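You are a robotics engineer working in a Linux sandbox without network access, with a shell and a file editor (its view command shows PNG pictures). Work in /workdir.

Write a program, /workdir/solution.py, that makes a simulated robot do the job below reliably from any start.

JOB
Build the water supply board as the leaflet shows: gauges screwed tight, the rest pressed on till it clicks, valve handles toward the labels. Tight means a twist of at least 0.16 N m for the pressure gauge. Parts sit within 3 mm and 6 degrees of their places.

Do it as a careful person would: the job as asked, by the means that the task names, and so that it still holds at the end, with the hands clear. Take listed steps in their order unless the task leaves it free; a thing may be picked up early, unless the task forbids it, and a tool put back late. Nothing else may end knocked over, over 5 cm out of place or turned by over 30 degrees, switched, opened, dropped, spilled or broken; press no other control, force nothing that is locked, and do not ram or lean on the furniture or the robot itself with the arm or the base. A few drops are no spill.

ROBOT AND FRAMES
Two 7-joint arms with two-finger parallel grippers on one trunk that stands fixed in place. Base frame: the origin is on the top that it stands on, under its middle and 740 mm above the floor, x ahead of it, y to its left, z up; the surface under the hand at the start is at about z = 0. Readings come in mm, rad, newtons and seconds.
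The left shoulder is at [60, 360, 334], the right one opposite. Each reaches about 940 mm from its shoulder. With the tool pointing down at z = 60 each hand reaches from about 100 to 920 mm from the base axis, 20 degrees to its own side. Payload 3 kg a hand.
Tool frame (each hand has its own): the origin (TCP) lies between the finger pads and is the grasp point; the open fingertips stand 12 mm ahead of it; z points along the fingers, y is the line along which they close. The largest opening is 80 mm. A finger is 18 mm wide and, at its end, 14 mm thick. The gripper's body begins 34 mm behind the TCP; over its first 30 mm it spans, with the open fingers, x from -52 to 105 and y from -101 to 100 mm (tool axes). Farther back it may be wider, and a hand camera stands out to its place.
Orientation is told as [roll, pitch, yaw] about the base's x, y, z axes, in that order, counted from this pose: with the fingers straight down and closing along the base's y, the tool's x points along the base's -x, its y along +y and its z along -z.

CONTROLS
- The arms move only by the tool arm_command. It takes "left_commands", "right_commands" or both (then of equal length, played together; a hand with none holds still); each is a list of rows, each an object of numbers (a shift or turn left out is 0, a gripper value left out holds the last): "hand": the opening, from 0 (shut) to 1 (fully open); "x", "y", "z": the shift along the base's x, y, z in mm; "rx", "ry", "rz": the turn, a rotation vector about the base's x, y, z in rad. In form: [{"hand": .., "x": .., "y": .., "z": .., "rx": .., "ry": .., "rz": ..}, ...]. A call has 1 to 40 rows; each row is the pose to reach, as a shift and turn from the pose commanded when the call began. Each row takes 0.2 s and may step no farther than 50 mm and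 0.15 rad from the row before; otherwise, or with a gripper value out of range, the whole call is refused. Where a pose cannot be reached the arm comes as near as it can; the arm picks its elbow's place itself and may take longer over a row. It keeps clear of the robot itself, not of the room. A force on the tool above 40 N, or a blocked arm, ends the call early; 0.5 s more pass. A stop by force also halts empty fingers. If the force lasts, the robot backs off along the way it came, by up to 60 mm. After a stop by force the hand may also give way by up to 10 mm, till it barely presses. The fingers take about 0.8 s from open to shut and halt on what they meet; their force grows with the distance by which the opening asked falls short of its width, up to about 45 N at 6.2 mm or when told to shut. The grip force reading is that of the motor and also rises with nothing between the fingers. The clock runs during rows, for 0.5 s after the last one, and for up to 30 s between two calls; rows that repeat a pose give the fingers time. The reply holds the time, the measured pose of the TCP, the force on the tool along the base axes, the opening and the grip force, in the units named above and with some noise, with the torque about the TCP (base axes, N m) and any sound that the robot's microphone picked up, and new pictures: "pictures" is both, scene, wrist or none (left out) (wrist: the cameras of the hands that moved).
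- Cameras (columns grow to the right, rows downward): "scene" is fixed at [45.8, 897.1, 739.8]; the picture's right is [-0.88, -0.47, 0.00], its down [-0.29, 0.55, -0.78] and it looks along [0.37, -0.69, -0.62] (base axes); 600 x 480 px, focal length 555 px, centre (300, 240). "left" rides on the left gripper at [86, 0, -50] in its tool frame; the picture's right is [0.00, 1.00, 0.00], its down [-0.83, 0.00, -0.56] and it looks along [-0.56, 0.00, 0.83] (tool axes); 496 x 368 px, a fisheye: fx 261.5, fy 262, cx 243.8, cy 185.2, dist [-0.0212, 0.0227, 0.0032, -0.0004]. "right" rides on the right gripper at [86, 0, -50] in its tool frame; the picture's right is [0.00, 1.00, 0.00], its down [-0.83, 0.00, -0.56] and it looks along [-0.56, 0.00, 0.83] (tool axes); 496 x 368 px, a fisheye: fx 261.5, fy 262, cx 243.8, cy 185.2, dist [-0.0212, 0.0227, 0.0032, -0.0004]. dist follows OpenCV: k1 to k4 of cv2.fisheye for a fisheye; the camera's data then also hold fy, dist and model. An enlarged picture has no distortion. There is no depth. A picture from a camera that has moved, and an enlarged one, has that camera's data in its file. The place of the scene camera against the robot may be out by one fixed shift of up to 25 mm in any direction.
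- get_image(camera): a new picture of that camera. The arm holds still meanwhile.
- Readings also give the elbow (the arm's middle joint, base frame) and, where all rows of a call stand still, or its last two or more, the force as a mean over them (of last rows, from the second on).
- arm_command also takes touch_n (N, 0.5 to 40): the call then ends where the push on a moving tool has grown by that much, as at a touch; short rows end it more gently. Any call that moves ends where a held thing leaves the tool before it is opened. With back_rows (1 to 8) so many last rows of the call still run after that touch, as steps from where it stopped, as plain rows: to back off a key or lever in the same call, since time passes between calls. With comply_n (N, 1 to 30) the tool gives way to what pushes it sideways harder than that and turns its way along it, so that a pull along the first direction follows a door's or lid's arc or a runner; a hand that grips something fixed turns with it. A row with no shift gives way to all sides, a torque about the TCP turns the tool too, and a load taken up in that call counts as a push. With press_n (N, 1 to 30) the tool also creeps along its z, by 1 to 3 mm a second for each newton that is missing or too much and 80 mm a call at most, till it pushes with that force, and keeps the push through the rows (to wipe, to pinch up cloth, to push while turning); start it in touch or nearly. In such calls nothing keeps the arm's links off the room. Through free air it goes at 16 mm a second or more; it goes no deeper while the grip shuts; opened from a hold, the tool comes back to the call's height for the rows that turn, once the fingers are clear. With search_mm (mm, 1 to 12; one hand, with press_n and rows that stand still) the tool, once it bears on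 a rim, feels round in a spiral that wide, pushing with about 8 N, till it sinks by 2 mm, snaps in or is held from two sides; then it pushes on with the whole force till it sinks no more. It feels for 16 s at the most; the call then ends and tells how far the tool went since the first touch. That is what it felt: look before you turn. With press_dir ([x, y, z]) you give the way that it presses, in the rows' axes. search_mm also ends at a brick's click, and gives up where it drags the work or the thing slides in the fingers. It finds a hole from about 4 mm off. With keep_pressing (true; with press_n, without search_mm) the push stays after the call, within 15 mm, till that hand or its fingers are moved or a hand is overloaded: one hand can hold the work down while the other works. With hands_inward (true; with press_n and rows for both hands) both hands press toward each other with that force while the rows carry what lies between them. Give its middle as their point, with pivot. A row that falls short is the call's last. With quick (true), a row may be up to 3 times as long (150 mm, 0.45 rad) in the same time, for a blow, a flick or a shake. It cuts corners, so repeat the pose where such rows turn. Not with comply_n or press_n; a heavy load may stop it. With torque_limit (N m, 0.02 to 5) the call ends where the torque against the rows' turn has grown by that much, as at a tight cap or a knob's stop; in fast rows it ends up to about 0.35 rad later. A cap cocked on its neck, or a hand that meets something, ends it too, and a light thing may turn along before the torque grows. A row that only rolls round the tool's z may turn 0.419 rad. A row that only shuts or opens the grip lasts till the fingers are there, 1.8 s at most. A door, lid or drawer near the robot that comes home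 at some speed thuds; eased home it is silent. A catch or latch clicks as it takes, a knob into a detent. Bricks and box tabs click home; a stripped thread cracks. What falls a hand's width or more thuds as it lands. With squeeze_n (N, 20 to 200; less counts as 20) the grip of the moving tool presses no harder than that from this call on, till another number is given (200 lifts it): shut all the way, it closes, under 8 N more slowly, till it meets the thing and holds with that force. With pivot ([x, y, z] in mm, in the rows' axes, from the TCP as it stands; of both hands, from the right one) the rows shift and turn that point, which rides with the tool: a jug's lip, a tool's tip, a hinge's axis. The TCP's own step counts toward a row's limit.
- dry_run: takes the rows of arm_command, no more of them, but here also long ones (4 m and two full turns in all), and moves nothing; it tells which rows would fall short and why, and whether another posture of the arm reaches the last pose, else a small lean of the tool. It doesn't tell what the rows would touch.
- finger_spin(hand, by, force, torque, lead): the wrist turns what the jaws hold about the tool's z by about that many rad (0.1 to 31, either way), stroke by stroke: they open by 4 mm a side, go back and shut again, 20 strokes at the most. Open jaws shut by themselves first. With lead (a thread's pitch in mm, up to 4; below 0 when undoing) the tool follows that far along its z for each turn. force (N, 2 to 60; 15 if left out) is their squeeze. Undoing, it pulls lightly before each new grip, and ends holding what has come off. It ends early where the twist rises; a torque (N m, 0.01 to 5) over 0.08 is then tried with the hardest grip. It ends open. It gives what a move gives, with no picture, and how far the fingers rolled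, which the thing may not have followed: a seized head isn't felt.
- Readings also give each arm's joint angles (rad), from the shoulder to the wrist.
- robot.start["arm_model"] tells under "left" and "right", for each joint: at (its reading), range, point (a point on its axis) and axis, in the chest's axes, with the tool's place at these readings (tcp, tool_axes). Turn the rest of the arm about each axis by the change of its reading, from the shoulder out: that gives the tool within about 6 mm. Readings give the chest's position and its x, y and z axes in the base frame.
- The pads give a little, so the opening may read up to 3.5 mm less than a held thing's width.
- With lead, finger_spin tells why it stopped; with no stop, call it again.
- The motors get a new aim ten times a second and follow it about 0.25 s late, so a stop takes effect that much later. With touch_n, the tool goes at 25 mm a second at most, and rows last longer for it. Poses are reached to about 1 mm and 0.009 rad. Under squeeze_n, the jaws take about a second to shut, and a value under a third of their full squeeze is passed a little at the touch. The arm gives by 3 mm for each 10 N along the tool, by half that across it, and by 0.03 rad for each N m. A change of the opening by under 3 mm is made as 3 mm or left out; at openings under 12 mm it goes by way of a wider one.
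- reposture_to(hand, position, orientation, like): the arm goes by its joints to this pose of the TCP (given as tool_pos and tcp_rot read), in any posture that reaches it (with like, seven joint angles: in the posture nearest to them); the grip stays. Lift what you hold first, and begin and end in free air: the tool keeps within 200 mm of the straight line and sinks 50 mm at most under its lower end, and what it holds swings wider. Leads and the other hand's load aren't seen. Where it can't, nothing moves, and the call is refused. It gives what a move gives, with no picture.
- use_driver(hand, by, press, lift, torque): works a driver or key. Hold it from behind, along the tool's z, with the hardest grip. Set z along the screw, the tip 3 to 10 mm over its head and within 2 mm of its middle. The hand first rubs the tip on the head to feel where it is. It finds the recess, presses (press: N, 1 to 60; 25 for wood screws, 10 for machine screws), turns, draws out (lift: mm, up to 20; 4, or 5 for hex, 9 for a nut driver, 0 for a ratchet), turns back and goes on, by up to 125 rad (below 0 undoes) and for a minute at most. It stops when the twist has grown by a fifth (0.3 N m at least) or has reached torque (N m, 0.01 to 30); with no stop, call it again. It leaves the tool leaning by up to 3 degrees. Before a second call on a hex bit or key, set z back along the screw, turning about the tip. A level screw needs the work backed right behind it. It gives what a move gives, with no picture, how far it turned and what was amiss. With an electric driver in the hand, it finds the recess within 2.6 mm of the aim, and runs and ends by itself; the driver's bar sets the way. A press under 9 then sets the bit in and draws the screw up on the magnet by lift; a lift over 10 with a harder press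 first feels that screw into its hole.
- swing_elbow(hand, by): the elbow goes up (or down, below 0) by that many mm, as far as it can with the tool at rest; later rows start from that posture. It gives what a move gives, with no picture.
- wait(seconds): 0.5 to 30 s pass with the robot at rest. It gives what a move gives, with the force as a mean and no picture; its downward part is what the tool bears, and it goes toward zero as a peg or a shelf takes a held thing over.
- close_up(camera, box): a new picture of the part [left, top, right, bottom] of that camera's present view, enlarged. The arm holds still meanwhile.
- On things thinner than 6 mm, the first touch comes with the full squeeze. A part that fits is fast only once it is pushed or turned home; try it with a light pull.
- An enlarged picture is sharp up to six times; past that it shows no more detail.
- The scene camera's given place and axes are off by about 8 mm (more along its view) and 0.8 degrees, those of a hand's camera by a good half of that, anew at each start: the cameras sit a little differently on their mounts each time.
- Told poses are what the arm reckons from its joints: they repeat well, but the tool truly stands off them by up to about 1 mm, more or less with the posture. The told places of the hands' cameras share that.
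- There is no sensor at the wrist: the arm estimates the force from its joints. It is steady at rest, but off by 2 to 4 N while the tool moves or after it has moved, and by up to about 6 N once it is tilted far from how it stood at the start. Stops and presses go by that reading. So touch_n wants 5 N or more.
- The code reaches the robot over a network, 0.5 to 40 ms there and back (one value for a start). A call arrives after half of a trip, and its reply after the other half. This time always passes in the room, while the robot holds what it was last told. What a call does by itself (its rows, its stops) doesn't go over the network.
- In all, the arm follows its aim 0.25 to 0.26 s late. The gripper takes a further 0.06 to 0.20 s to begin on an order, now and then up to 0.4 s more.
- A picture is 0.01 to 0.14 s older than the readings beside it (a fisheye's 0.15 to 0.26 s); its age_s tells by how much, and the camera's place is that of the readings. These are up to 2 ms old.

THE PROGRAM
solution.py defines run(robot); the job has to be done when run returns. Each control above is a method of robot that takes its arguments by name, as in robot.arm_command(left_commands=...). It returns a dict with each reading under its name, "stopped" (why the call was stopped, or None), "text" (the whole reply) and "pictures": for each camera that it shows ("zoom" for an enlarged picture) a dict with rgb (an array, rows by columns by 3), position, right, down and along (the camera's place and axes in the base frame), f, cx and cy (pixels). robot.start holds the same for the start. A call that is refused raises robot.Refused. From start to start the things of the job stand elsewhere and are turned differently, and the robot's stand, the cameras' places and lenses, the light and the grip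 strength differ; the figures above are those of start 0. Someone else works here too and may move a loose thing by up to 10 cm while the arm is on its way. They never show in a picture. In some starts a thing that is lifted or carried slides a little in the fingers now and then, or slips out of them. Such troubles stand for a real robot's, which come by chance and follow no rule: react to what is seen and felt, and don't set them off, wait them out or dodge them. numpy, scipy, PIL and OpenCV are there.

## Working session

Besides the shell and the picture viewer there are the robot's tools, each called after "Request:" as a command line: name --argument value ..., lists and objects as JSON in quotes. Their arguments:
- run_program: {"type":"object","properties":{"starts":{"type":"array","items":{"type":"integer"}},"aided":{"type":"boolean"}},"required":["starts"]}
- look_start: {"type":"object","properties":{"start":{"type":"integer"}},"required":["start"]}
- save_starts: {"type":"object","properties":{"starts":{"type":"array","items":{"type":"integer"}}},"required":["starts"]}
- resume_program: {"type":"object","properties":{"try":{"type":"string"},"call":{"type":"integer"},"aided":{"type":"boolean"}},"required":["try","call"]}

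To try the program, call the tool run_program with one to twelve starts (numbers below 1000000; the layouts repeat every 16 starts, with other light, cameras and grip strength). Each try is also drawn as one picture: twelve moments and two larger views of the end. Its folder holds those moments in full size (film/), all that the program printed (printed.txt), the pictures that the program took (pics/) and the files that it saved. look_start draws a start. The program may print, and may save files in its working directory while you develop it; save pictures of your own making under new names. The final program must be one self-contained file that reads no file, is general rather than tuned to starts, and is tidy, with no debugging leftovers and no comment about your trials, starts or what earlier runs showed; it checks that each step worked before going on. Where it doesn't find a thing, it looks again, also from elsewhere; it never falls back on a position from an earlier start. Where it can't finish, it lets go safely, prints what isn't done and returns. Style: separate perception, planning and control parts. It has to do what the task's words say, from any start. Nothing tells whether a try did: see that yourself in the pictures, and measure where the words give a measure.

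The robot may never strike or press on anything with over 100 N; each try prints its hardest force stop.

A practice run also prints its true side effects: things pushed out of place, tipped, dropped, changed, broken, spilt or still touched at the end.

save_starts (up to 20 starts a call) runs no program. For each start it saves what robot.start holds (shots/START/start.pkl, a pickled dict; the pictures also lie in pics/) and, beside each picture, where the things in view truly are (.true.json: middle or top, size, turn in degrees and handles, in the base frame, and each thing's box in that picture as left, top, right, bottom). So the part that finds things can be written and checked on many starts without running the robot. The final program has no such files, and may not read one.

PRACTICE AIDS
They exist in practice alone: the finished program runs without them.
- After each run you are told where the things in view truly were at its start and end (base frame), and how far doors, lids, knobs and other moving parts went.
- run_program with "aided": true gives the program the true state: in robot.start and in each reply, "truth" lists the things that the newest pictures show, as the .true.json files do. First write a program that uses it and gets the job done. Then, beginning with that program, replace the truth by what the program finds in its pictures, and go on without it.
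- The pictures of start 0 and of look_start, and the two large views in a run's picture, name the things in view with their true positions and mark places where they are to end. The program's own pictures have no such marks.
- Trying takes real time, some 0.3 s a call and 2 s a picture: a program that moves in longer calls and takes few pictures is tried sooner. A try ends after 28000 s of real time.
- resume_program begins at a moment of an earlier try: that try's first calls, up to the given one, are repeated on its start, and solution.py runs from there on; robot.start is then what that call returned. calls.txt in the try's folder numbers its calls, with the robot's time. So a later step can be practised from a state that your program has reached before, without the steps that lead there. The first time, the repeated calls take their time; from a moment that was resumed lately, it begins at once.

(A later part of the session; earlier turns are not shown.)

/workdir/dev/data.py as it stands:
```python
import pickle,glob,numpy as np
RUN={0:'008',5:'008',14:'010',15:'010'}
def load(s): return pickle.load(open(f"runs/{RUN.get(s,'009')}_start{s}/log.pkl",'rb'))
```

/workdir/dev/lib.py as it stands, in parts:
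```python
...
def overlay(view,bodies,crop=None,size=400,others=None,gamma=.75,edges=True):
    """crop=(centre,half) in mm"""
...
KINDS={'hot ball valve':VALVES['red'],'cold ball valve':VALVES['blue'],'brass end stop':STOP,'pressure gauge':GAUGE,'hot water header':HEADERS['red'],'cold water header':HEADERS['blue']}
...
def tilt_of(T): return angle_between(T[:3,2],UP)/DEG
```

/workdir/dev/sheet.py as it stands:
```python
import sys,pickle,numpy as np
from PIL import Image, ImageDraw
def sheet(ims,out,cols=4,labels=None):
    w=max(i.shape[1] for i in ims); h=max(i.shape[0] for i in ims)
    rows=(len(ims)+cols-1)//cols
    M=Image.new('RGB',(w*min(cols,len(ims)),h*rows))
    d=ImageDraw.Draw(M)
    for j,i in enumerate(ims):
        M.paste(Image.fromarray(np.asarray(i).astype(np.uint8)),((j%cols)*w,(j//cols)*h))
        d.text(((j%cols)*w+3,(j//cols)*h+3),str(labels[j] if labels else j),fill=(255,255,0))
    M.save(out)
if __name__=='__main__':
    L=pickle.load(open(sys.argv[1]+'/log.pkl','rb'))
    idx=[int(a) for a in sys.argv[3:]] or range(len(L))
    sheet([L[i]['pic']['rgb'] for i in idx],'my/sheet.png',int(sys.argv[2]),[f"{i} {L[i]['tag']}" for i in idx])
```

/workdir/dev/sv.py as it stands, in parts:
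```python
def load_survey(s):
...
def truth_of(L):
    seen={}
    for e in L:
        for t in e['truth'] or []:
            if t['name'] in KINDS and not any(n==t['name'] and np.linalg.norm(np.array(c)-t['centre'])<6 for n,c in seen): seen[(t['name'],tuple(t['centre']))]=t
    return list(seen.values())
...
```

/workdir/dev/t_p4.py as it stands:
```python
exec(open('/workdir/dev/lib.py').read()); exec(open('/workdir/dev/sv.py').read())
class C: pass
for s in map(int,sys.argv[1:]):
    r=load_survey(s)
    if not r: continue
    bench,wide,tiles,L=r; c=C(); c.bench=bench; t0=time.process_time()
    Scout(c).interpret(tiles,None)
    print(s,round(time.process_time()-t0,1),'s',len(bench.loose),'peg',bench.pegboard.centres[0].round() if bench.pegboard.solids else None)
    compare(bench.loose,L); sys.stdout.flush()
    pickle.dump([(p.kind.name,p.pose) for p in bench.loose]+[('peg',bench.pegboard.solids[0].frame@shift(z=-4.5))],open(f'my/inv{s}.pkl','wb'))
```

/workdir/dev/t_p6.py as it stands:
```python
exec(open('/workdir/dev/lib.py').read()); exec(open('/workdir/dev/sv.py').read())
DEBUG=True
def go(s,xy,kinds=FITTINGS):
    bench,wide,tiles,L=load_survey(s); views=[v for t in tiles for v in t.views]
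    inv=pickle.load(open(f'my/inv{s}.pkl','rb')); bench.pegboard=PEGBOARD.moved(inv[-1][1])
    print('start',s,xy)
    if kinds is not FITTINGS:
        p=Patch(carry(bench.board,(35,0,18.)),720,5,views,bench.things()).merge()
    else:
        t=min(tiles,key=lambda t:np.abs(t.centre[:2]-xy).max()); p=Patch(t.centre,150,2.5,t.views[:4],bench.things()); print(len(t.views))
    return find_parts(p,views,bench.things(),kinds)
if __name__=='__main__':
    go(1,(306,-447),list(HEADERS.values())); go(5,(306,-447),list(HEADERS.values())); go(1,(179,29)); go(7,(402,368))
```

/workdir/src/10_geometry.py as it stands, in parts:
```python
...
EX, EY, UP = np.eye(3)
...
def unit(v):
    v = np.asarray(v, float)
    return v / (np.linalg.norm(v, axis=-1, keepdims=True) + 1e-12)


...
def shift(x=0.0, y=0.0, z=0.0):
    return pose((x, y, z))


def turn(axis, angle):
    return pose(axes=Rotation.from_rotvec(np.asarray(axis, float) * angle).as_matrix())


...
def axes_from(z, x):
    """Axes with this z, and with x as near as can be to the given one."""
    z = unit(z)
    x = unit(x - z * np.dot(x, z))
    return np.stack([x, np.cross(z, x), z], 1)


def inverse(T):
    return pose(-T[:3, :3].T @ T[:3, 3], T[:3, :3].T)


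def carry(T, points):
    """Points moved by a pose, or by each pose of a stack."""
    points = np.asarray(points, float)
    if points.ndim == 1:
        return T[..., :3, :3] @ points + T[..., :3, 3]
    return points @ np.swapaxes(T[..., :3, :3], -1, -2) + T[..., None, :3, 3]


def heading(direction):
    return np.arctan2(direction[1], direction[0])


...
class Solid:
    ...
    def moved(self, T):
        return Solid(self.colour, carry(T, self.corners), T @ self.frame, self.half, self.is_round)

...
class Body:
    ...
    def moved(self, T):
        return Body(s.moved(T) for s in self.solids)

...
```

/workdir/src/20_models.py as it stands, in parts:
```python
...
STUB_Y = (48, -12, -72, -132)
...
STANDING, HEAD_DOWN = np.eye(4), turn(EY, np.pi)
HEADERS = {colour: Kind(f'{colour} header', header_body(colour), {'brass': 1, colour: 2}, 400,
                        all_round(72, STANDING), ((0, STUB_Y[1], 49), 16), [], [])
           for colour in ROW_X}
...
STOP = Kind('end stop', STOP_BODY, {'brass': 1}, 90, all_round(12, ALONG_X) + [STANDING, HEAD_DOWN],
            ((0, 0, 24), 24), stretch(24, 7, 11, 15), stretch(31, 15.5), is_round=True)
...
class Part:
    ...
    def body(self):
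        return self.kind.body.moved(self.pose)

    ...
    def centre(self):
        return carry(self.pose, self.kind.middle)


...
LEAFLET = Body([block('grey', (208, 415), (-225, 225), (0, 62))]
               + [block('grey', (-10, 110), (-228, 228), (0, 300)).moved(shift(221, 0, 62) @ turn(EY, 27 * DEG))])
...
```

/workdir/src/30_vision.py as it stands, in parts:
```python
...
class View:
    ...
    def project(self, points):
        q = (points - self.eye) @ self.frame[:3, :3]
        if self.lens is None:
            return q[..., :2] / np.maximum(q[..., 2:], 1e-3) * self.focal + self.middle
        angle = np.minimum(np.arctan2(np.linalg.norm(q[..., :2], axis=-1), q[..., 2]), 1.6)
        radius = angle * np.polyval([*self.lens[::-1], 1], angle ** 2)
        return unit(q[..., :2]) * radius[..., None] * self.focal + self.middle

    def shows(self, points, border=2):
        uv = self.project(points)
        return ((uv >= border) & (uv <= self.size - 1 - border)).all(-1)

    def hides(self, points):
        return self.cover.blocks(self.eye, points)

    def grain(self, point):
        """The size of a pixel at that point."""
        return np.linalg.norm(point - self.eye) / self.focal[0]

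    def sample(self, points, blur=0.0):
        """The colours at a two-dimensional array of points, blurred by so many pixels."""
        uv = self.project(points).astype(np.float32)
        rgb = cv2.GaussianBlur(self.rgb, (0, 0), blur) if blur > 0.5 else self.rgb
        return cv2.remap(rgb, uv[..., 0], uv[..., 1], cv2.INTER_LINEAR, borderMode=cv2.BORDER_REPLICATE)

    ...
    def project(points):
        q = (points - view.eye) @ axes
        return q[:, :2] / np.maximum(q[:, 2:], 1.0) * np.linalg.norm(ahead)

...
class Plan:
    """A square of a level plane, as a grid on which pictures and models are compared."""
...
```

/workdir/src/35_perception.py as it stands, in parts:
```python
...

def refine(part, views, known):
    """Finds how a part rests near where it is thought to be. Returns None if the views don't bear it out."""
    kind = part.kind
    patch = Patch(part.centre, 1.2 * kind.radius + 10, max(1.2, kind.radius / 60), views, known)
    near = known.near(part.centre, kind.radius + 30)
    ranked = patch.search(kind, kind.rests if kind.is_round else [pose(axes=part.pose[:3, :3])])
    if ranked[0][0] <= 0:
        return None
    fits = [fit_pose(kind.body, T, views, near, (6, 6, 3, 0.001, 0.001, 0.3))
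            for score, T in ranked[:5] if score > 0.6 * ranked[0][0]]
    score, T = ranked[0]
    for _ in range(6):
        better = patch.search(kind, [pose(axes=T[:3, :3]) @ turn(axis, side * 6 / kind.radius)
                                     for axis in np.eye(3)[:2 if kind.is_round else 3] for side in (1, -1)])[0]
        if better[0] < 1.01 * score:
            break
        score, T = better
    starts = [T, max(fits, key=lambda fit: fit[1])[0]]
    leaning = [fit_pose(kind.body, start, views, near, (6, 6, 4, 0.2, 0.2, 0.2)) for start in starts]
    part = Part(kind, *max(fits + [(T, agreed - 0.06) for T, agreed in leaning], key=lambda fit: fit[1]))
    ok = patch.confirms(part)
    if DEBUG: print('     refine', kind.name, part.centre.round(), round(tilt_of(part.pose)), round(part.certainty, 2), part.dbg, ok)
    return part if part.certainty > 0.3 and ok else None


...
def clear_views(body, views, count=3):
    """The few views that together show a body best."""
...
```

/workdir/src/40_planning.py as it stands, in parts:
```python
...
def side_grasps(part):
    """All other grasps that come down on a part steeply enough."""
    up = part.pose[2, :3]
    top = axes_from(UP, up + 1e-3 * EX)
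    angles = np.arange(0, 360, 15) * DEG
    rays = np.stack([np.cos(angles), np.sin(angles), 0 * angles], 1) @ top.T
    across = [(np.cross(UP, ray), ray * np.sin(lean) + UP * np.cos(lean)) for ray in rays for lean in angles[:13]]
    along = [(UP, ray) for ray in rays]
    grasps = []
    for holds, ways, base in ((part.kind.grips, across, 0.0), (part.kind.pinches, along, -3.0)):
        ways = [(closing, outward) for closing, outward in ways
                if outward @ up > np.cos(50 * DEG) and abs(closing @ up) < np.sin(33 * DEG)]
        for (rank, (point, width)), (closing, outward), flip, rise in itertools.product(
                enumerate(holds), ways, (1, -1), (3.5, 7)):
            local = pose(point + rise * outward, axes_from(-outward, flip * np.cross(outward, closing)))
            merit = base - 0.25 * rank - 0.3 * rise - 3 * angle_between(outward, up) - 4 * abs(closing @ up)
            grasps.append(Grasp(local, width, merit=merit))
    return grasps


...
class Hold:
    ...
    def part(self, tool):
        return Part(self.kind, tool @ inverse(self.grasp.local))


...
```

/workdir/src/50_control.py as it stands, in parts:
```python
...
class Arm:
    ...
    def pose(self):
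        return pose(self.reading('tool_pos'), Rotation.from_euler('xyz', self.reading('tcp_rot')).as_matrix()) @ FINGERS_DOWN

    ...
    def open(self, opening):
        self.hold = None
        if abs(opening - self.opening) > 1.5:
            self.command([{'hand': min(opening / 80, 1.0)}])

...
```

Request:
run_program --starts '[6,9,10,11,12,13,14,15]' --aided true

```text
start 6: the program ran to its end; ended at 210 s after 189 calls; force stops 0; side effects: none; picture: runs/025_start6/film.png
truly, at the start (base frame, mm): cold water header middle [223.0, -528.0, 32.0], turned -9.0 degrees; hot water header middle [470.0, -267.0, 32.0], turned -103.0 degrees; pressure gauge middle [398.0, 413.0, 22.0], turned 81.0 degrees; pressure gauge middle [403.0, 118.0, 20.0], turned 179.0 degrees; cold ball valve middle [482.0, 115.0, 15.0], turned -17.0 degrees; cold ball valve middle [490.0, 342.0, 21.0], turned 27.0 degrees; hot ball valve middle [590.0, 176.0, 15.0], turned -109.0 degrees; hot ball valve middle [250.0, 410.0, 15.0], turned -117.0 degrees; brass end stop middle [335.0, 395.0, 12.0], turned -76.0 degrees; brass end stop middle [602.0, 337.0, 12.0], turned 177.0 degrees; leaflet middle [639.0, -105.0, 193.0], turned -90.0 degrees; fitting pegboard middle [365.0, 240.0, 10.0], turned -90.0 degrees; leaflet middle [991.0, -325.0, 233.0], turned 90.0 degrees
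truly, at the end (base frame, mm): cold water header middle [223.0, -528.0, 32.0], turned -9.0 degrees; hot water header middle [470.0, -267.0, 32.0], turned -103.0 degrees; pressure gauge middle [398.0, 413.0, 22.0], turned 81.0 degrees; pressure gauge middle [403.0, 118.0, 20.0], turned 179.0 degrees; cold ball valve middle [482.0, 115.0, 15.0], turned -17.0 degrees; cold ball valve middle [490.0, 342.0, 21.0], turned 27.0 degrees; cold ball valve middle [177.0, 128.0, 15.0], turned -25.0 degrees; hot ball valve middle [590.0, 176.0, 15.0], turned -109.0 degrees; hot ball valve middle [250.0, 410.0, 15.0], turned -117.0 degrees; brass end stop middle [137.0, 243.0, 12.0], turned 30.0 degrees; brass end stop middle [335.0, 395.0, 12.0], turned -76.0 degrees; brass end stop middle [602.0, 337.0, 12.0], turned 177.0 degrees; leaflet middle [991.0, -325.0, 233.0], turned 90.0 degrees; leaflet middle [639.0, -105.0, 193.0], turned -90.0 degrees
   47 [ 329.9 -105.     0.2] 0.01 [array([ 5.6, -2.4,  2.8, -0.3,  0.2,  0.1]), array([ 3.7, -1.2,  0.2, -0. , -0.3, -0.4])] 19
  168 50 [0, 0, 0, 0, 2, 0, 0, 0, 0, 0, 0, 0, 6, 0, 0, 0, 0, 0, 0, 1, 0, 0, 0, 0] 210.1

start 9: the program ran to its end; ended at 238 s after 201 calls; force stops 0; side effects: none; picture: runs/025_start9/film.png
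truly, at the start (base frame, mm): cold water header middle [454.0, -488.0, 32.0], turned -11.0 degrees; hot water header middle [385.0, -356.0, 32.0], turned 3.0 degrees; pressure gauge middle [530.0, 315.0, 22.0], turned 93.0 degrees; pressure gauge middle [469.0, 93.0, 24.0], turned 179.0 degrees; cold ball valve middle [254.0, 379.0, 15.0], turned 154.0 degrees; cold ball valve middle [379.0, 178.0, 24.0], turned 127.0 degrees; cold ball valve middle [722.0, 243.0, 15.0], turned 13.0 degrees; hot ball valve middle [307.0, 149.0, 24.0], turned -120.0 degrees; hot ball valve middle [150.0, 229.0, 15.0], turned -117.0 degrees; brass end stop middle [465.0, 389.0, 12.0], turned -71.0 degrees; brass end stop middle [586.0, 192.0, 12.0], turned -140.0 degrees; brass end stop middle [511.0, -6.0, 12.0], turned -71.0 degrees; leaflet middle [639.0, -105.0, 193.0], turned -90.0 degrees; fitting pegboard middle [346.0, 225.0, 10.0], turned -92.0 degrees; leaflet middle [991.0, -325.0, 233.0], turned 90.0 degrees
truly, at the end (base frame, mm): cold water header middle [454.0, -488.0, 32.0], turned -11.0 degrees; hot water header middle [385.0, -356.0, 32.0], turned 3.0 degrees; pressure gauge middle [530.0, 315.0, 22.0], turned 93.0 degrees; pressure gauge middle [469.0, 93.0, 24.0], turned 179.0 degrees; cold ball valve middle [254.0, 379.0, 15.0], turned 154.0 degrees; cold ball valve middle [379.0, 178.0, 24.0], turned 127.0 degrees; cold ball valve middle [722.0, 243.0, 15.0], turned 13.0 degrees; hot ball valve middle [307.0, 149.0, 24.0], turned -120.0 degrees; hot ball valve middle [150.0, 229.0, 15.0], turned -117.0 degrees; brass end stop middle [465.0, 389.0, 12.0], turned -71.0 degrees; brass end stop middle [586.0, 192.0, 12.0], turned -140.0 degrees; brass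 end stop middle [511.0, -6.0, 12.0], turned -71.0 degrees; leaflet middle [639.0, -105.0, 193.0], turned -90.0 degrees; leaflet middle [991.0, -325.0, 233.0], turned 90.0 degrees
   48 [ 330.1 -103.8   -0.5] 0.02 [array([-1.8, -2.9,  8.1, -0.2, -0.2,  0. ]), array([ 3.1,  4.3,  5.2, -0.4,  0.2,  0.2])] 19
  180 50 [0, 0, 0, 0, 0, 0, 0, 0, 0, 0, 0, 0, 6, 0, 0, 0, 0, 0, 0, 1, 0, 0, 0, 0] 237.8

start 10: the program ran to its end; ended at 237 s after 198 calls; force stops 0; side effects: none; picture: runs/025_start10/film.png
truly, at the start (base frame, mm): cold water header middle [243.0, -567.0, 32.0], turned -169.0 degrees; hot water header middle [426.0, -441.0, 32.0], turned -172.0 degrees; pressure gauge middle [427.0, 370.0, 22.0], turned 44.0 degrees; pressure gauge middle [423.0, -19.0, 22.0], turned 104.0 degrees; cold ball valve middle [173.0, 89.0, 18.0], turned -121.0 degrees; cold ball valve middle [220.0, 312.0, 17.0], turned -117.0 degrees; cold ball valve middle [355.0, 81.0, 23.0], turned 120.0 degrees; hot ball valve middle [43.0, 79.0, 15.0], turned -144.0 degrees; hot ball valve middle [597.0, 110.0, 15.0], turned -77.0 degrees; brass end stop middle [298.0, 136.0, 21.0], turned 173.0 degrees; brass end stop middle [395.0, 225.0, 21.0], turned 10.0 degrees; brass end stop middle [81.0, 222.0, 12.0], turned 57.0 degrees; leaflet middle [591.0, -166.0, 193.0], turned -91.0 degrees; fitting pegboard middle [315.0, 190.0, 10.0], turned -90.0 degrees
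truly, at the end (base frame, mm): cold water header middle [243.0, -567.0, 32.0], turned -169.0 degrees; hot water header middle [426.0, -441.0, 32.0], turned -172.0 degrees; pressure gauge middle [427.0, 370.0, 22.0], turned 44.0 degrees; pressure gauge middle [423.0, -19.0, 22.0], turned 104.0 degrees; cold ball valve middle [173.0, 89.0, 18.0], turned -121.0 degrees; cold ball valve middle [220.0, 312.0, 17.0], turned -117.0 degrees; cold ball valve middle [355.0, 81.0, 23.0], turned 120.0 degrees; hot ball valve middle [43.0, 79.0, 15.0], turned -144.0 degrees; hot ball valve middle [597.0, 110.0, 15.0], turned -77.0 degrees; brass end stop middle [298.0, 136.0, 21.0], turned 173.0 degrees; brass end stop middle [395.0, 225.0, 21.0], turned 10.0 degrees; brass end stop middle [81.0, 222.0, 12.0], turned 57.0 degrees
   51 [ 280.3 -154.9   -0.1] -0.23 [array([-2.1, -2.4,  7.8, -0.3, -0.3,  0.6]), array([ 5.1,  0.6,  6. , -0.4, -0.4,  0.3])] 19
  185 49 [0, 0, 0, 0, 0, 1, 0, 0, 0, 1, 0, 0, 2, 0, 0, 0, 5, 0, 0, 0, 2, 1, 0, 0] 237.4

start 11: the program ran to its end; ended at 247 s after 208 calls; force stops 0; side effects: none; picture: runs/025_start11/film.png
truly, at the start (base frame, mm): cold water header middle [395.0, -411.0, 32.0], turned -177.0 degrees; hot water header middle [370.0, -277.0, 32.0], turned -11.0 degrees; pressure gauge middle [458.0, 162.0, 22.0], turned 70.0 degrees; pressure gauge middle [481.0, -8.0, 22.0], turned -28.0 degrees; cold ball valve middle [379.0, 240.0, 21.0], turned -148.0 degrees; cold ball valve middle [465.0, 304.0, 24.0], turned 153.0 degrees; cold ball valve middle [555.0, 346.0, 15.0], turned 34.0 degrees; hot ball valve middle [254.0, 498.0, 15.0], turned -132.0 degrees; hot ball valve middle [236.0, 285.0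, 21.0], turned 105.0 degrees; brass end stop middle [367.0, 459.0, 17.0], turned 86.0 degrees; brass end stop middle [454.0, 435.0, 21.0], turned 117.0 degrees; brass end stop middle [523.0, 202.0, 12.0], turned -92.0 degrees; leaflet middle [639.0, -5.0, 193.0], turned -90.0 degrees; fitting pegboard middle [365.0, 340.0, 10.0], turned -90.0 degrees
truly, at the end (base frame, mm): cold water header middle [395.0, -411.0, 32.0], turned -177.0 degrees; hot water header middle [370.0, -277.0, 32.0], turned -11.0 degrees; pressure gauge middle [458.0, 162.0, 22.0], turned 70.0 degrees; pressure gauge middle [481.0, -8.0, 22.0], turned -28.0 degrees; cold ball valve middle [379.0, 240.0, 21.0], turned -148.0 degrees; cold ball valve middle [465.0, 304.0, 24.0], turned 153.0 degrees; cold ball valve middle [555.0, 346.0, 15.0], turned 34.0 degrees; hot ball valve middle [254.0, 498.0, 15.0], turned -132.0 degrees; hot ball valve middle [236.0, 285.0, 21.0], turned 105.0 degrees; brass end stop middle [367.0, 459.0, 17.0], turned 86.0 degrees; brass end stop middle [454.0, 435.0, 21.0], turned 117.0 degrees; brass end stop middle [523.0, 202.0, 12.0], turned -92.0 degrees
   46 [329.1  -4.9  -0.2] -0.23 [array([-2.1,  3.4,  6.9, -0.8,  0. ,  0.4]), array([ 0.5, -2.7, -6. , -0.2, -0.2,  0.4])] 19
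  183 50 [0, 0, 0, 0, 0, 0, 0, 0, 0, 0, 0, 0, 0, 1, 0, 0, 0, 0, 0, 1, 0, 0, 0, 0] 247.1

start 12: the program ran to its end; ended at 221 s after 191 calls; force stops 0; side effects: none; picture: runs/025_start12/film.png
truly, at the start (base frame, mm): cold water header middle [446.0, -316.0, 32.0], turned 155.0 degrees; hot water header middle [254.0, -173.0, 32.0], turned -178.0 degrees; pressure gauge middle [83.0, 508.0, 22.0], turned 41.0 degrees; pressure gauge middle [311.0, 618.0, 22.0], turned -178.0 degrees; cold ball valve middle [426.0, 453.0, 24.0], turned -27.0 degrees; cold ball valve middle [651.0, 489.0, 15.0], turned 62.0 degrees; cold ball valve middle [464.0, 98.0, 22.0], turned -35.0 degrees; hot ball valve middle [488.0, 316.0, 15.0], turned -29.0 degrees; hot ball valve middle [359.0, 332.0, 26.0], turned 14.0 degrees; brass end stop middle [392.0, 598.0, 12.0], turned -85.0 degrees; brass end stop middle [534.0, 560.0, 12.0], turned -150.0 degrees; brass end stop middle [340.0, 466.0, 21.0], turned 9.0 degrees; leaflet middle [639.0, 95.0, 193.0], turned -90.0 degrees; fitting pegboard middle [365.0, 440.0, 10.0], turned -90.0 degrees
truly, at the end (base frame, mm): cold water header middle [446.0, -316.0, 32.0], turned 155.0 degrees; hot water header middle [254.0, -173.0, 32.0], turned -178.0 degrees; pressure gauge middle [83.0, 508.0, 22.0], turned 41.0 degrees; pressure gauge middle [311.0, 618.0, 22.0], turned -178.0 degrees; cold ball valve middle [426.0, 453.0, 24.0], turned -27.0 degrees; cold ball valve middle [651.0, 489.0, 15.0], turned 62.0 degrees; cold ball valve middle [464.0, 98.0, 22.0], turned -35.0 degrees; hot ball valve middle [488.0, 316.0, 15.0], turned -29.0 degrees; hot ball valve middle [359.0, 332.0, 26.0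], turned 14.0 degrees; brass end stop middle [392.0, 598.0, 12.0], turned -85.0 degrees; brass end stop middle [534.0, 560.0, 12.0], turned -150.0 degrees; brass end stop middle [340.0, 466.0, 21.0], turned 9.0 degrees
   47 [329.7  95.1   0.5] -0.23 [array([ 0.6, -0.7, -2.5, -0.2, -0.3, -0.3]), array([-1.2, -2.2,  7.5, -0.4,  0.4,  0.5])] 19
  172 50 [0, 0, 0, 0, 0, 0, 0, 0, 4, 0, 0, 0, 0, 0, 0, 0, 1, 0, 0, 0, 0, 0, 0, 0] 220.8

start 13: the program ran to its end; ended at 234 s after 204 calls; force stops 0; side effects: none; picture: runs/025_start13/film.png
truly, at the start (base frame, mm): 
truly, at the end (base frame, mm): 
   44 [ 330.1 -105.1   -0.4] 0.01 [array([-1.2, -0.3,  2.7,  0.4,  0.1, -0. ]), array([ 2.1,  2.1, 10.1, -0.1, -0.1, -0.5])] 19
  177 52 [0, 0, 0, 0, 2, 0, 0, 0, 1, 0, 0, 0, 0, 0, 0, 0, 0, 0, 0, 0, 0, 0, 0, 0] 234.3

start 14: the program ran to its end; ended at 234 s after 202 calls; force stops 0; side effects: none; picture: runs/025_start14/film.png
truly, at the start (base frame, mm): cold water header middle [457.0, -471.0, 32.0], turned 14.0 degrees; hot water header middle [455.0, -359.0, 32.0], turned -2.0 degrees; pressure gauge middle [589.0, 162.0, 22.0], turned 174.0 degrees; pressure gauge middle [305.0, 419.0, 22.0], turned -167.0 degrees; cold ball valve middle [330.0, 216.0, 29.0], turned -31.0 degrees; cold ball valve middle [10.0, 191.0, 15.0], turned 167.0 degrees; cold ball valve middle [318.0, 130.0, 20.0], turned -112.0 degrees; hot ball valve middle [189.0, 101.0, 22.0], turned -153.0 degrees; hot ball valve middle [306.0, 300.0, 24.0], turned 29.0 degrees; brass end stop middle [106.0, 107.0, 12.0], turned -133.0 degrees; brass end stop middle [517.0, 63.0, 12.0], turned -96.0 degrees; brass end stop middle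 [481.0, 224.0, 21.0], turned 18.0 degrees; leaflet middle [639.0, -105.0, 193.0], turned -90.0 degrees; fitting pegboard middle [365.0, 240.0, 10.0], turned -90.0 degrees; leaflet middle [991.0, -325.0, 233.0], turned 90.0 degrees
truly, at the end (base frame, mm): cold water header middle [457.0, -471.0, 32.0], turned 14.0 degrees; hot water header middle [455.0, -359.0, 32.0], turned -2.0 degrees; pressure gauge middle [589.0, 162.0, 22.0], turned 174.0 degrees; pressure gauge middle [305.0, 419.0, 22.0], turned -167.0 degrees; cold ball valve middle [330.0, 216.0, 29.0], turned -31.0 degrees; cold ball valve middle [10.0, 191.0, 15.0], turned 167.0 degrees; cold ball valve middle [318.0, 130.0, 20.0], turned -112.0 degrees; hot ball valve middle [189.0, 101.0, 22.0], turned -153.0 degrees; hot ball valve middle [306.0, 300.0, 24.0], turned 29.0 degrees; brass end stop middle [106.0, 107.0, 12.0], turned -133.0 degrees; brass end stop middle [517.0, 63.0, 12.0], turned -96.0 degrees; brass end stop middle [481.0, 224.0, 21.0], turned 18.0 degrees
   49 [ 330.2 -104.6   -0.3] -0.17 [array([ 1.6, -3.4, -2.6, -0. ,  0.4,  0.2]), array([-0.7,  0.1, -0.6,  0.1,  0.1,  0.1])] 19
  183 51 [0, 0, 0, 0, 0, 0, 0, 0, 0, 0, 0, 0, 1, 0, 0, 0, 0, 0, 0, 0, 0, 0, 0, 0] 234.3

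start 15: the program ran to its end; ended at 238 s after 204 calls; force stops 0; side effects: none; picture: runs/025_start15/film.png
truly, at the start (base frame, mm): cold water header middle [317.0, -478.0, 32.0], turned 145.0 degrees; hot water header middle [358.0, -299.0, 32.0], turned 171.0 degrees; pressure gauge middle [645.0, 378.0, 22.0], turned -49.0 degrees; pressure gauge middle [107.0, 106.0, 22.0], turned -99.0 degrees; cold ball valve middle [322.0, 205.0, 24.0], turned -177.0 degrees; cold ball valve middle [514.0, 527.0, 15.0], turned 60.0 degrees; cold ball valve middle [464.0, 283.0, 24.0], turned -36.0 degrees; hot ball valve middle [267.0, 304.0, 24.0], turned 134.0 degrees; hot ball valve middle [468.0, 97.0, 21.0], turned 9.0 degrees; brass end stop middle [410.0, 338.0, 21.0], turned 132.0 degrees; brass end stop middle [176.0, 285.0, 12.0], turned 12.0 degrees; brass end stop middle [493.0, 362.0, 21.0], turned -152.0 degrees; leaflet middle [639.0, -55.0, 193.0], turned -90.0 degrees; fitting pegboard middle [365.0, 290.0, 10.0], turned -90.0 degrees
truly, at the end (base frame, mm): cold water header middle [317.0, -478.0, 32.0], turned 145.0 degrees; hot water header middle [358.0, -299.0, 32.0], turned 171.0 degrees; pressure gauge middle [645.0, 378.0, 22.0], turned -49.0 degrees; pressure gauge middle [107.0, 106.0, 22.0], turned -99.0 degrees; cold ball valve middle [322.0, 205.0, 24.0], turned -177.0 degrees; cold ball valve middle [514.0, 527.0, 15.0], turned 60.0 degrees; cold ball valve middle [464.0, 283.0, 24.0], turned -36.0 degrees; hot ball valve middle [267.0, 304.0, 24.0], turned 134.0 degrees; hot ball valve middle [468.0, 97.0, 21.0], turned 9.0 degrees; brass end stop middle [410.0, 338.0, 21.0], turned 132.0 degrees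; brass end stop middle [176.0, 285.0, 12.0], turned 12.0 degrees; brass end stop middle [493.0, 362.0, 21.0], turned -152.0 degrees
   48 [330.5 -55.2   0.4] -0.13 [array([ 2.2, -2.7,  6.5, -0.5,  0.4,  0. ]), array([  3.4,   0.2, -12.4,  -0.4,  -0.3,   0.1])] 19
  182 50 [0, 0, 0, 0, 2, 0, 0, 0, 2, 0, 0, 0, 4, 0, 0, 0, 1, 0, 0, 0, 0, 0, 0, 0] 238.5
```

```bash
cd /workdir; python - <<'E'
s=open('src/35_perception.py').read()
s=s.replace('''def refine(part, views, known):''','''def settle(part, known):
    """Sets a part down on the bench or the wood under it; one that is round is turned to have its x on top."""
    corners = part.body.corners()
    gaps = corners[:, 2].copy()
    for solid in known.solids:
        if solid.colour == 'wood':
            over = (np.abs(carry(inverse(solid.frame), corners)) < solid.half - 3)[:, :2].all(1)
            gaps[over] = np.minimum(gaps, corners[:, 2] - solid.corners[:, 2].max())[over]
    if abs(gaps.min()) < 7:
        part.pose = shift(z=-gaps.min()) @ part.pose
    if part.kind.is_round:
        part.pose = part.pose @ turn(UP, heading(part.pose[2]))
    return part


def refine(part, views, known):''')
s=s.replace("    return part if part.certainty > 0.3 and ok else None","    return settle(part, near) if part.certainty > 0.3 and ok else None")
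open('src/35_perception.py','w').write(s)
s=open('src/40_planning.py').read()
s=s.replace("""    top = axes_from(UP, up + 1e-3 * EX)
""","").replace("0 * angles], 1) @ top.T","0 * angles], 1)")
open('src/40_planning.py','w').write(s)
s=open('src/20_models.py').read()
s=s.replace("((0, STUB_Y[1], 49), 16), [], [])","((0, STUB_Y[1], 49), 16), [((0, STUB_Y[1], 46), 16)], [])")
open('src/20_models.py','w').write(s)
E
export OMP_NUM_THREADS=1 OPENBLAS_NUM_THREADS=1; (python dev/t_p4.py 0 1 2 3 4 5 6 7 > my/a.txt 2>&1 &  python dev/t_p4.py 8 9 10 11 12 13 14 15 > my/b.txt 2>&1; wait); cat my/a.txt my/b.txt
```

```text
0 64.0 s 12 peg [365. 341.   5.]
   rh1/0(59) bh1/0(63) gg2/0(65) bv1/0(86) es2/0(84) rv9/10(43) bv1/2(78) es2/6(80) rv2/0(73) gg1/0(63) es2/0(66) bv1/0(75)
1 61.4 s 12 peg [365. 240.   5.]
   rh2/0(57) bh2/0(62) bv9/16(48) gg1/1(39) gg1/0(44) bv2/0(59) rv1/2(64) bv1/0(69) es1/0(64) rv0/0(76) es2/0(84) es3/19(54)
2 83.0 s 12 peg [315. 190.   5.]
   rh1/0(70) bh1/0(60) es1/7(60) rv1/0(68) bv0/0(63) rv1/2(75) bv6/13(43) gg0/0(45) gg0/0(48) es1/5(65) bv1/1(69) es1/5(62)
3 58.1 s 12 peg [420. 218.   5.]
   rh1/0(58) bh1/0(78) rv0/0(76) gg1/0(73) bv1/0(60) es3/9(63) es3/12(56) bv0/0(84) gg1/0(60) es2/0(56) rv3/2(64) bv2/0(72)
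4 64.6 s 12 peg [351. 233.   4.]
   rh0/0(51) bh1/0(62) gg1/0(61) es2/4(58) bv3/1(61) es4/0(43) rv8/0(80) bv8/0(81) gg1/1(60) es2/13(72) rv1/1(63) bv1/0(72)
5 51.9 s 12 peg [335. 411.   5.]
   rh1/0(57) bh1/4(47) rv1/0(67) bv2/0(75) rv3/1(75) es1/0(78) es3/0(84) gg2/0(46) bv2/0(67) bv2/0(66) gg3/1(51) es0/0(70)
6 79.3 s 12 peg [364. 241.   5.]
   rh2/0(52) bh1/0(63) es1/0(65) bv8/0(49) bv2/0(55) gg3/0(48) rv1/0(61) rv2/4(54) es2/0(53) bv2/2(72) gg1/0(47) es4/7(85)
7 69.1 s 12 peg [365. 341.   5.]
   rh1/0(63) bh0/0(65) es2/9(62) bv11/14(48) es1/0(75) rv1/0(68) rv2/0(64) bv2/4(78) bv2/0(69) gg1/0(62) es0/0(73) gg1/0(73)
8 75.4 s 12 peg [367. 378.   5.]
   rh1/0(48) bh1/0(61) gg2/0(52) es1/0(70) bv1/0(66) rv1/1(72) es1/5(71) bv1/0(80) bv1/1(75) es1/9(66) gg2/6(52) rv1/0(61)
9 78.0 s 12 peg [345. 226.   5.]
   rh1/0(62) bh1/0(65) gg1/1(57) es1/7(68) rv2/0(66) rv2/0(78) bv1/0(79) gg1/0(61) es1/0(65) bv1/2(76) bv2/0(63) es2/0(62)
10 65.7 s 12 peg [315. 190.   5.]
   rh0/0(66) bh2/0(69) gg1/0(53) rv2/0(59) es1/0(59) bv2/3(77) es1/0(88) bv1/1(75) es0/0(90) rv1/0(75) bv2/0(68) gg1/0(58)
11 81.7 s 12 peg [365. 339.   5.]
   rh1/0(60) bh0/0(69) gg2/0(50) gg1/0(59) es0/0(68) rv3/0(67) bv1/0(72) bv1/0(62) bv1/0(71) rv2/0(71) es5/40(48) es3/0(64)
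12 73.7 s 12 peg [365. 439.   5.]
   rh1/0(63) bh2/0(50) bv8/28(45) gg1/0(52) rv4/7(66) es2/0(84) rv2/0(72) bv1/0(77) bv2/0(80) gg2/0(71) es2/2(73) es2/5(63)
13 60.0 s 11 peg [365. 240.   5.]
   extra red header [ 424. -382.   32.] 0 0.61 {'brass': np.float64(0.74), 'red': np.float64(0.77)}
   extra blue header [ 199. -505.   32.] 0 0.75 {'brass': np.float64(0.68), 'blue': np.float64(0.66)}
   extra blue valve [202.  44.  20.] 89 0.74 {'brass': np.float64(0.86), 'blue': np.float64(0.74)}
   extra gauge [485.  -9.  24.] 90 0.49 {'black': np.float64(0.83), 'white': np.float64(0.0), 'brass': np.float64(0.72)}
   extra red valve [127. 158.  15.] 94 0.73 {'brass': np.float64(0.87), 'red': np.float64(0.89)}
   extra red valve [218. 255.  19.] 95 0.63 {'brass': np.float64(0.84), 'red': np.float64(0.88)}
   extra blue valve [377. 146.  27.] 102 0.53 {'brass': np.float64(0.85), 'blue': np.float64(0.52)}
   extra gauge [477. 149.  31.] 0 0.52 {'black': np.float64(0.47), 'white': np.float64(0.95)}
   extra end stop [471. 229.  21.] 91 0.88 {'brass': np.float64(0.85)}
   extra blue valve [625. 190.  15.] 94 0.7 {'brass': np.float64(0.87), 'blue': np.float64(0.65)}
   extra end stop [338. 418.  12.] 90 0.68 {'brass': np.float64(0.82)}
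   
14 62.8 s 12 peg [365. 240.   5.]
   rh0/0(67) bh0/0(78) es2/11(75) rv8/34(46) es1/0(88) bv2/0(67) rv1/0(84) bv1/1(81) bv0/1(67) es0/0(78) gg1/0(57) gg2/0(59)
15 52.3 s 12 peg [364. 288.   5.]
   rh1/0(68) bh1/0(59) gg1/0(53) rv1/1(51) rv1/0(66) bv0/0(86) es2/0(61) bv2/0(57) es1/0(72) es2/6(81) bv3/0(71) gg1/0(50)
```

```bash
cd /workdir; cat > dev/t_p7.py <<'E'
exec(open('/workdir/dev/lib.py').read()); exec(open('/workdir/dev/sv.py').read())
ims=[]
def wire(v,body,c,half,size=420):
    im=overlay(v,[],(c,half),size); r=half/v.grain(c); lo=v.project(c)-r; k=size/(2*r)
    for s in body.solids:
        for i in range(8):
            for b in (1,2,4):
                if i&b==0:
                    P=np.linspace(s.corners[i],s.corners[i|b],30); uv=((v.project(P)-lo)*k).clip(-3000,3000)
                    cv2.polylines(im,[uv.astype(np.int32)],False,(0,255,0),1)
    return im
for s,c in ((0,(560,200,30)),(11,(560,200,30)),(5,(640,330,30))):
    bench,wide,tiles,L=load_survey(s); c=np.array(c,float)
    V=[v for t in tiles for v in t.views]; V=[v for v in V if v.shows(c,40)]
    for v in V[:3]: ims.append(wire(v,LEAFLET.moved(bench.board),c,110))
sheet(ims,'my/sheet.png',3)
E
python dev/t_p7.py
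```

```text
(no output)
```

View /workdir/my/sheet.png

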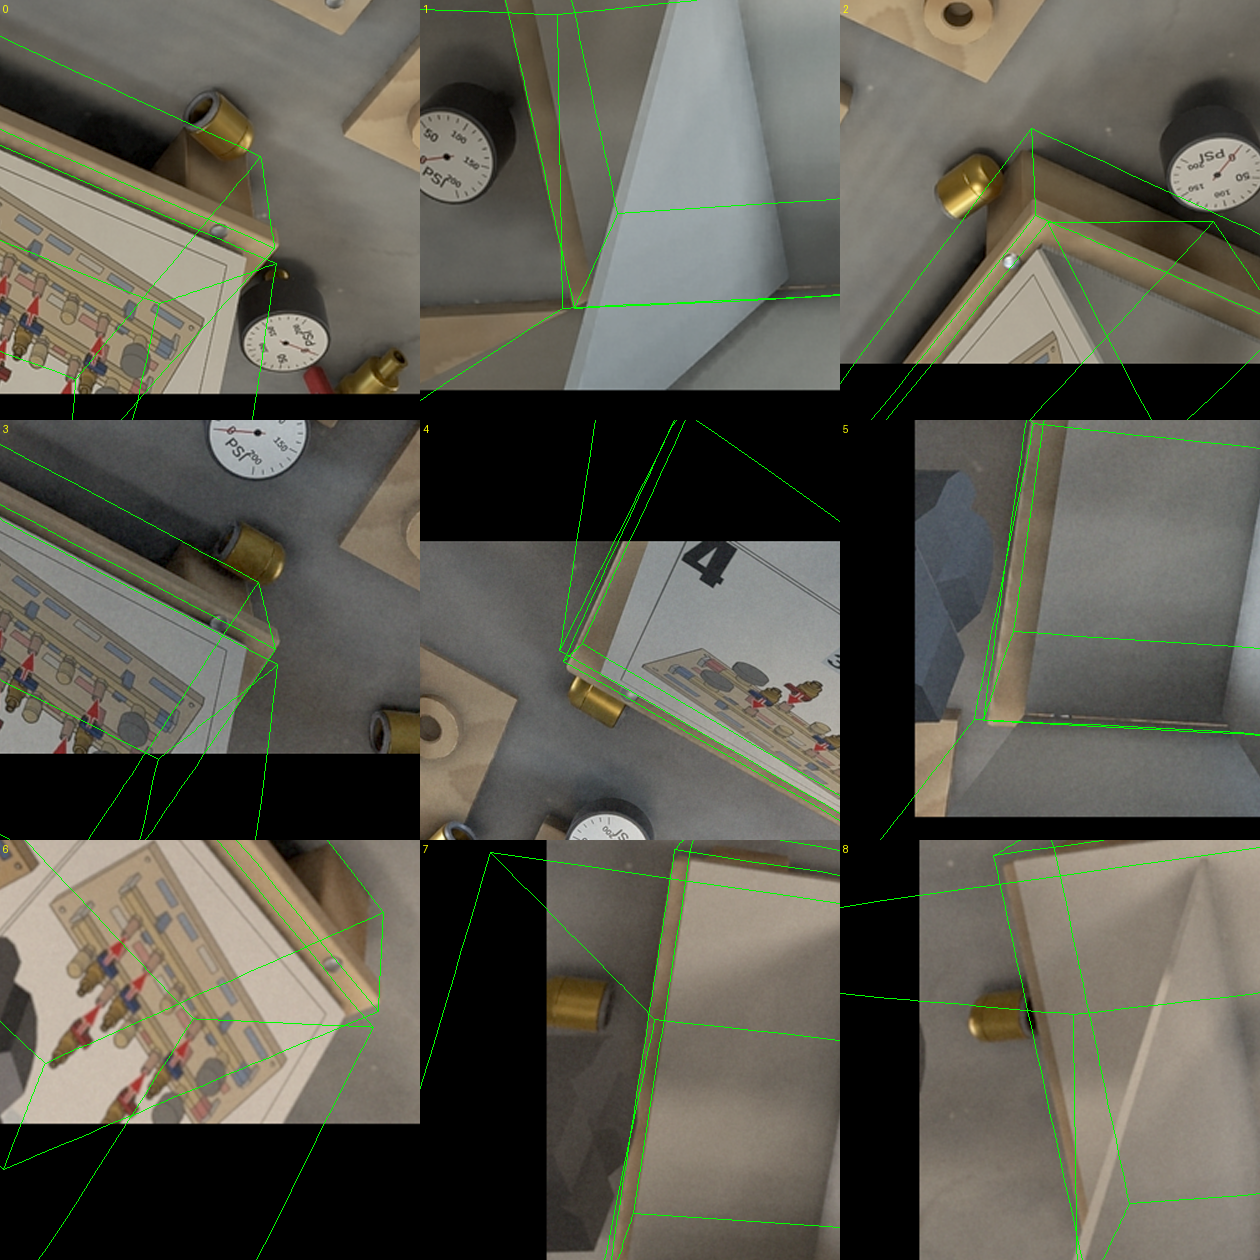

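```bash
cd /workdir; cat > dev/t_p8.py <<'E'
exec(open('/workdir/dev/lib.py').read()); exec(open('/workdir/dev/sv.py').read())
L=load(13); print([(t['name'],t['centre'],t['tilt']) for t in truth_of(L)])
bench,wide,tiles,L=load_survey(13); V=[v for t in tiles for v in t.views]
plan=Plan(carry(bench.board,(35,0,12.)),660,1.3); tot=np.zeros(plan.points.shape); best=np.zeros(plan.points.shape[:2])
for v in V:
    w=v.shows(plan.points); w[w]=~v.hides(plan.points[w]); w=w*unit(v.eye-plan.points)[...,2]; m=w>best; tot[m]=v.sample(plan.points)[m]; best[m]=w[m]
cv2.imwrite('my/sheet.png',np.ascontiguousarray(np.rot90(tot[::-1],1)[130:880,:,::-1]).astype(np.uint8))
E
python dev/t_p8.py
```

```text
[]
```

View /workdir/my/sheet.png

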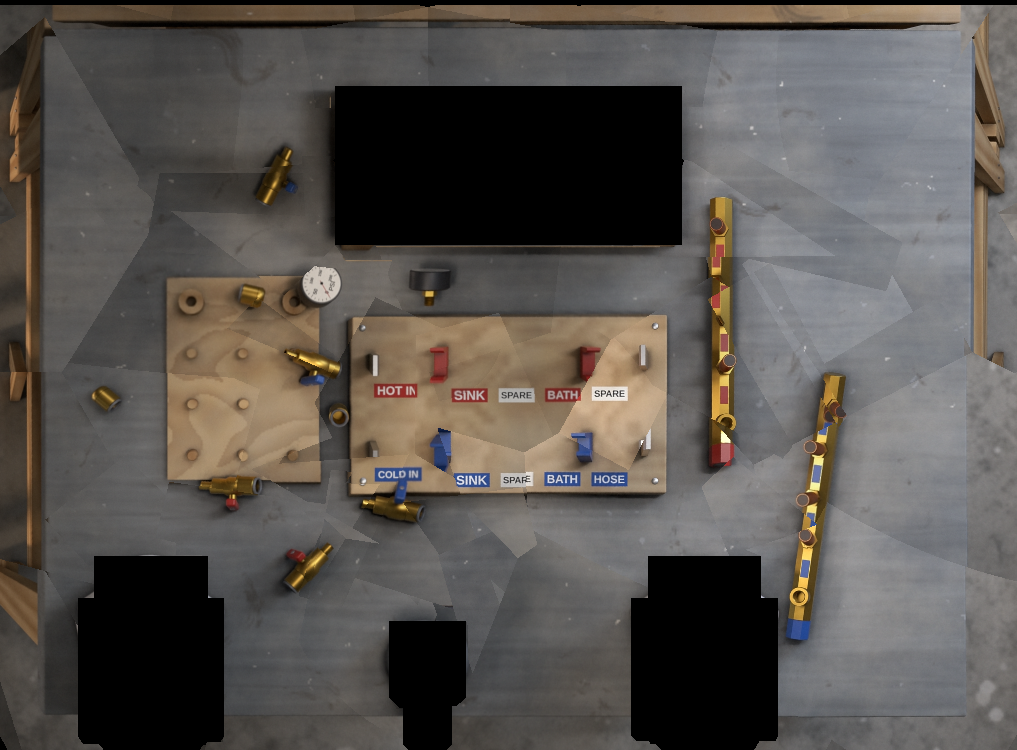

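```bash
cd /workdir; cat > dev/t_p9.py <<'E'
__name__='x'; exec(open('/workdir/dev/t_p6.py').read())
go(13,(315,118),[STOP])
BYNAME={k.name:k for k in KINDS.values()}
ims=[]
for s,xy in ((13,(315,118)),(0,(335,355)),(1,(471,-101)),(12,(464,98)),(14,(189,101)),(11,(367,459))):
    bench,wide,tiles,L=load_survey(s); V=[v for t in tiles for v in t.views]; inv=pickle.load(open(f'my/inv{s}.pkl','rb'))
    p=min([Part(BYNAME[n],T) for n,T in inv[:-1]],key=lambda p:np.linalg.norm(p.centre[:2]-xy))
    if s==13: p=Part(STOP,pose((315,118,31))@HEAD_DOWN)
    print(s,p.centre,tilt_of(p.pose),[(t['centre'],t['tilt']) for t in truth_of(L) if np.linalg.norm(np.array(t['centre'][:2])-xy)<3])
    for v in clear_views(p.body,V): ims.append(overlay(v,[p.body],(p.centre,55),210))
sheet(ims,'my/sheet.png',6)
E
python dev/t_p9.py
```

```text
start 13 (315, 118)
   rough end stop 495 [ 300. -380.   12.] 90
     refine end stop [ 319. -381.   11.] 90 0.3 {'brass': np.float64(0.92)} True
   rough end stop 494 [225. 245.  12.] 90
     refine end stop [225. 243.  20.] 90 0.47 {'brass': np.float64(0.93)} True
   rough end stop 484 [  70. -485.   12.] 90
     refine end stop [  69. -485.   18.] 90 0.44 {'brass': np.float64(0.95)} True
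   rough end stop 461 [ 350. -525.   12.] 90
     refine end stop [ 354. -526.   36.] 90 0.47 {'brass': np.float64(0.98)} True
   rough end stop 446 [615. 205.  12.] 90
     refine end stop [623. 199.   9.] 90 0.46 {'brass': np.float64(0.97)} True
13 [315.   118.    15.55] 179.99988540334746 []
0 [342.3  359.15  27.24] 83.85423577398213 [([335.0, 355.0, 24.0], 94)]
1 [480.03 -99.67  22.08] 96.02281671559969 [([471.0, -101.0, 20.0], 80)]
12 [470.71  93.64  22.51] 102.4423383283843 [([464.0, 98.0, 22.0], 74)]
14 [183.56  96.97  18.63] 109.31655058157197 [([189.0, 101.0, 22.0], 75)]
11 [365.8  457.96  11.9 ] 89.99991634941566 [([367.0, 459.0, 17.0], 130)]
```

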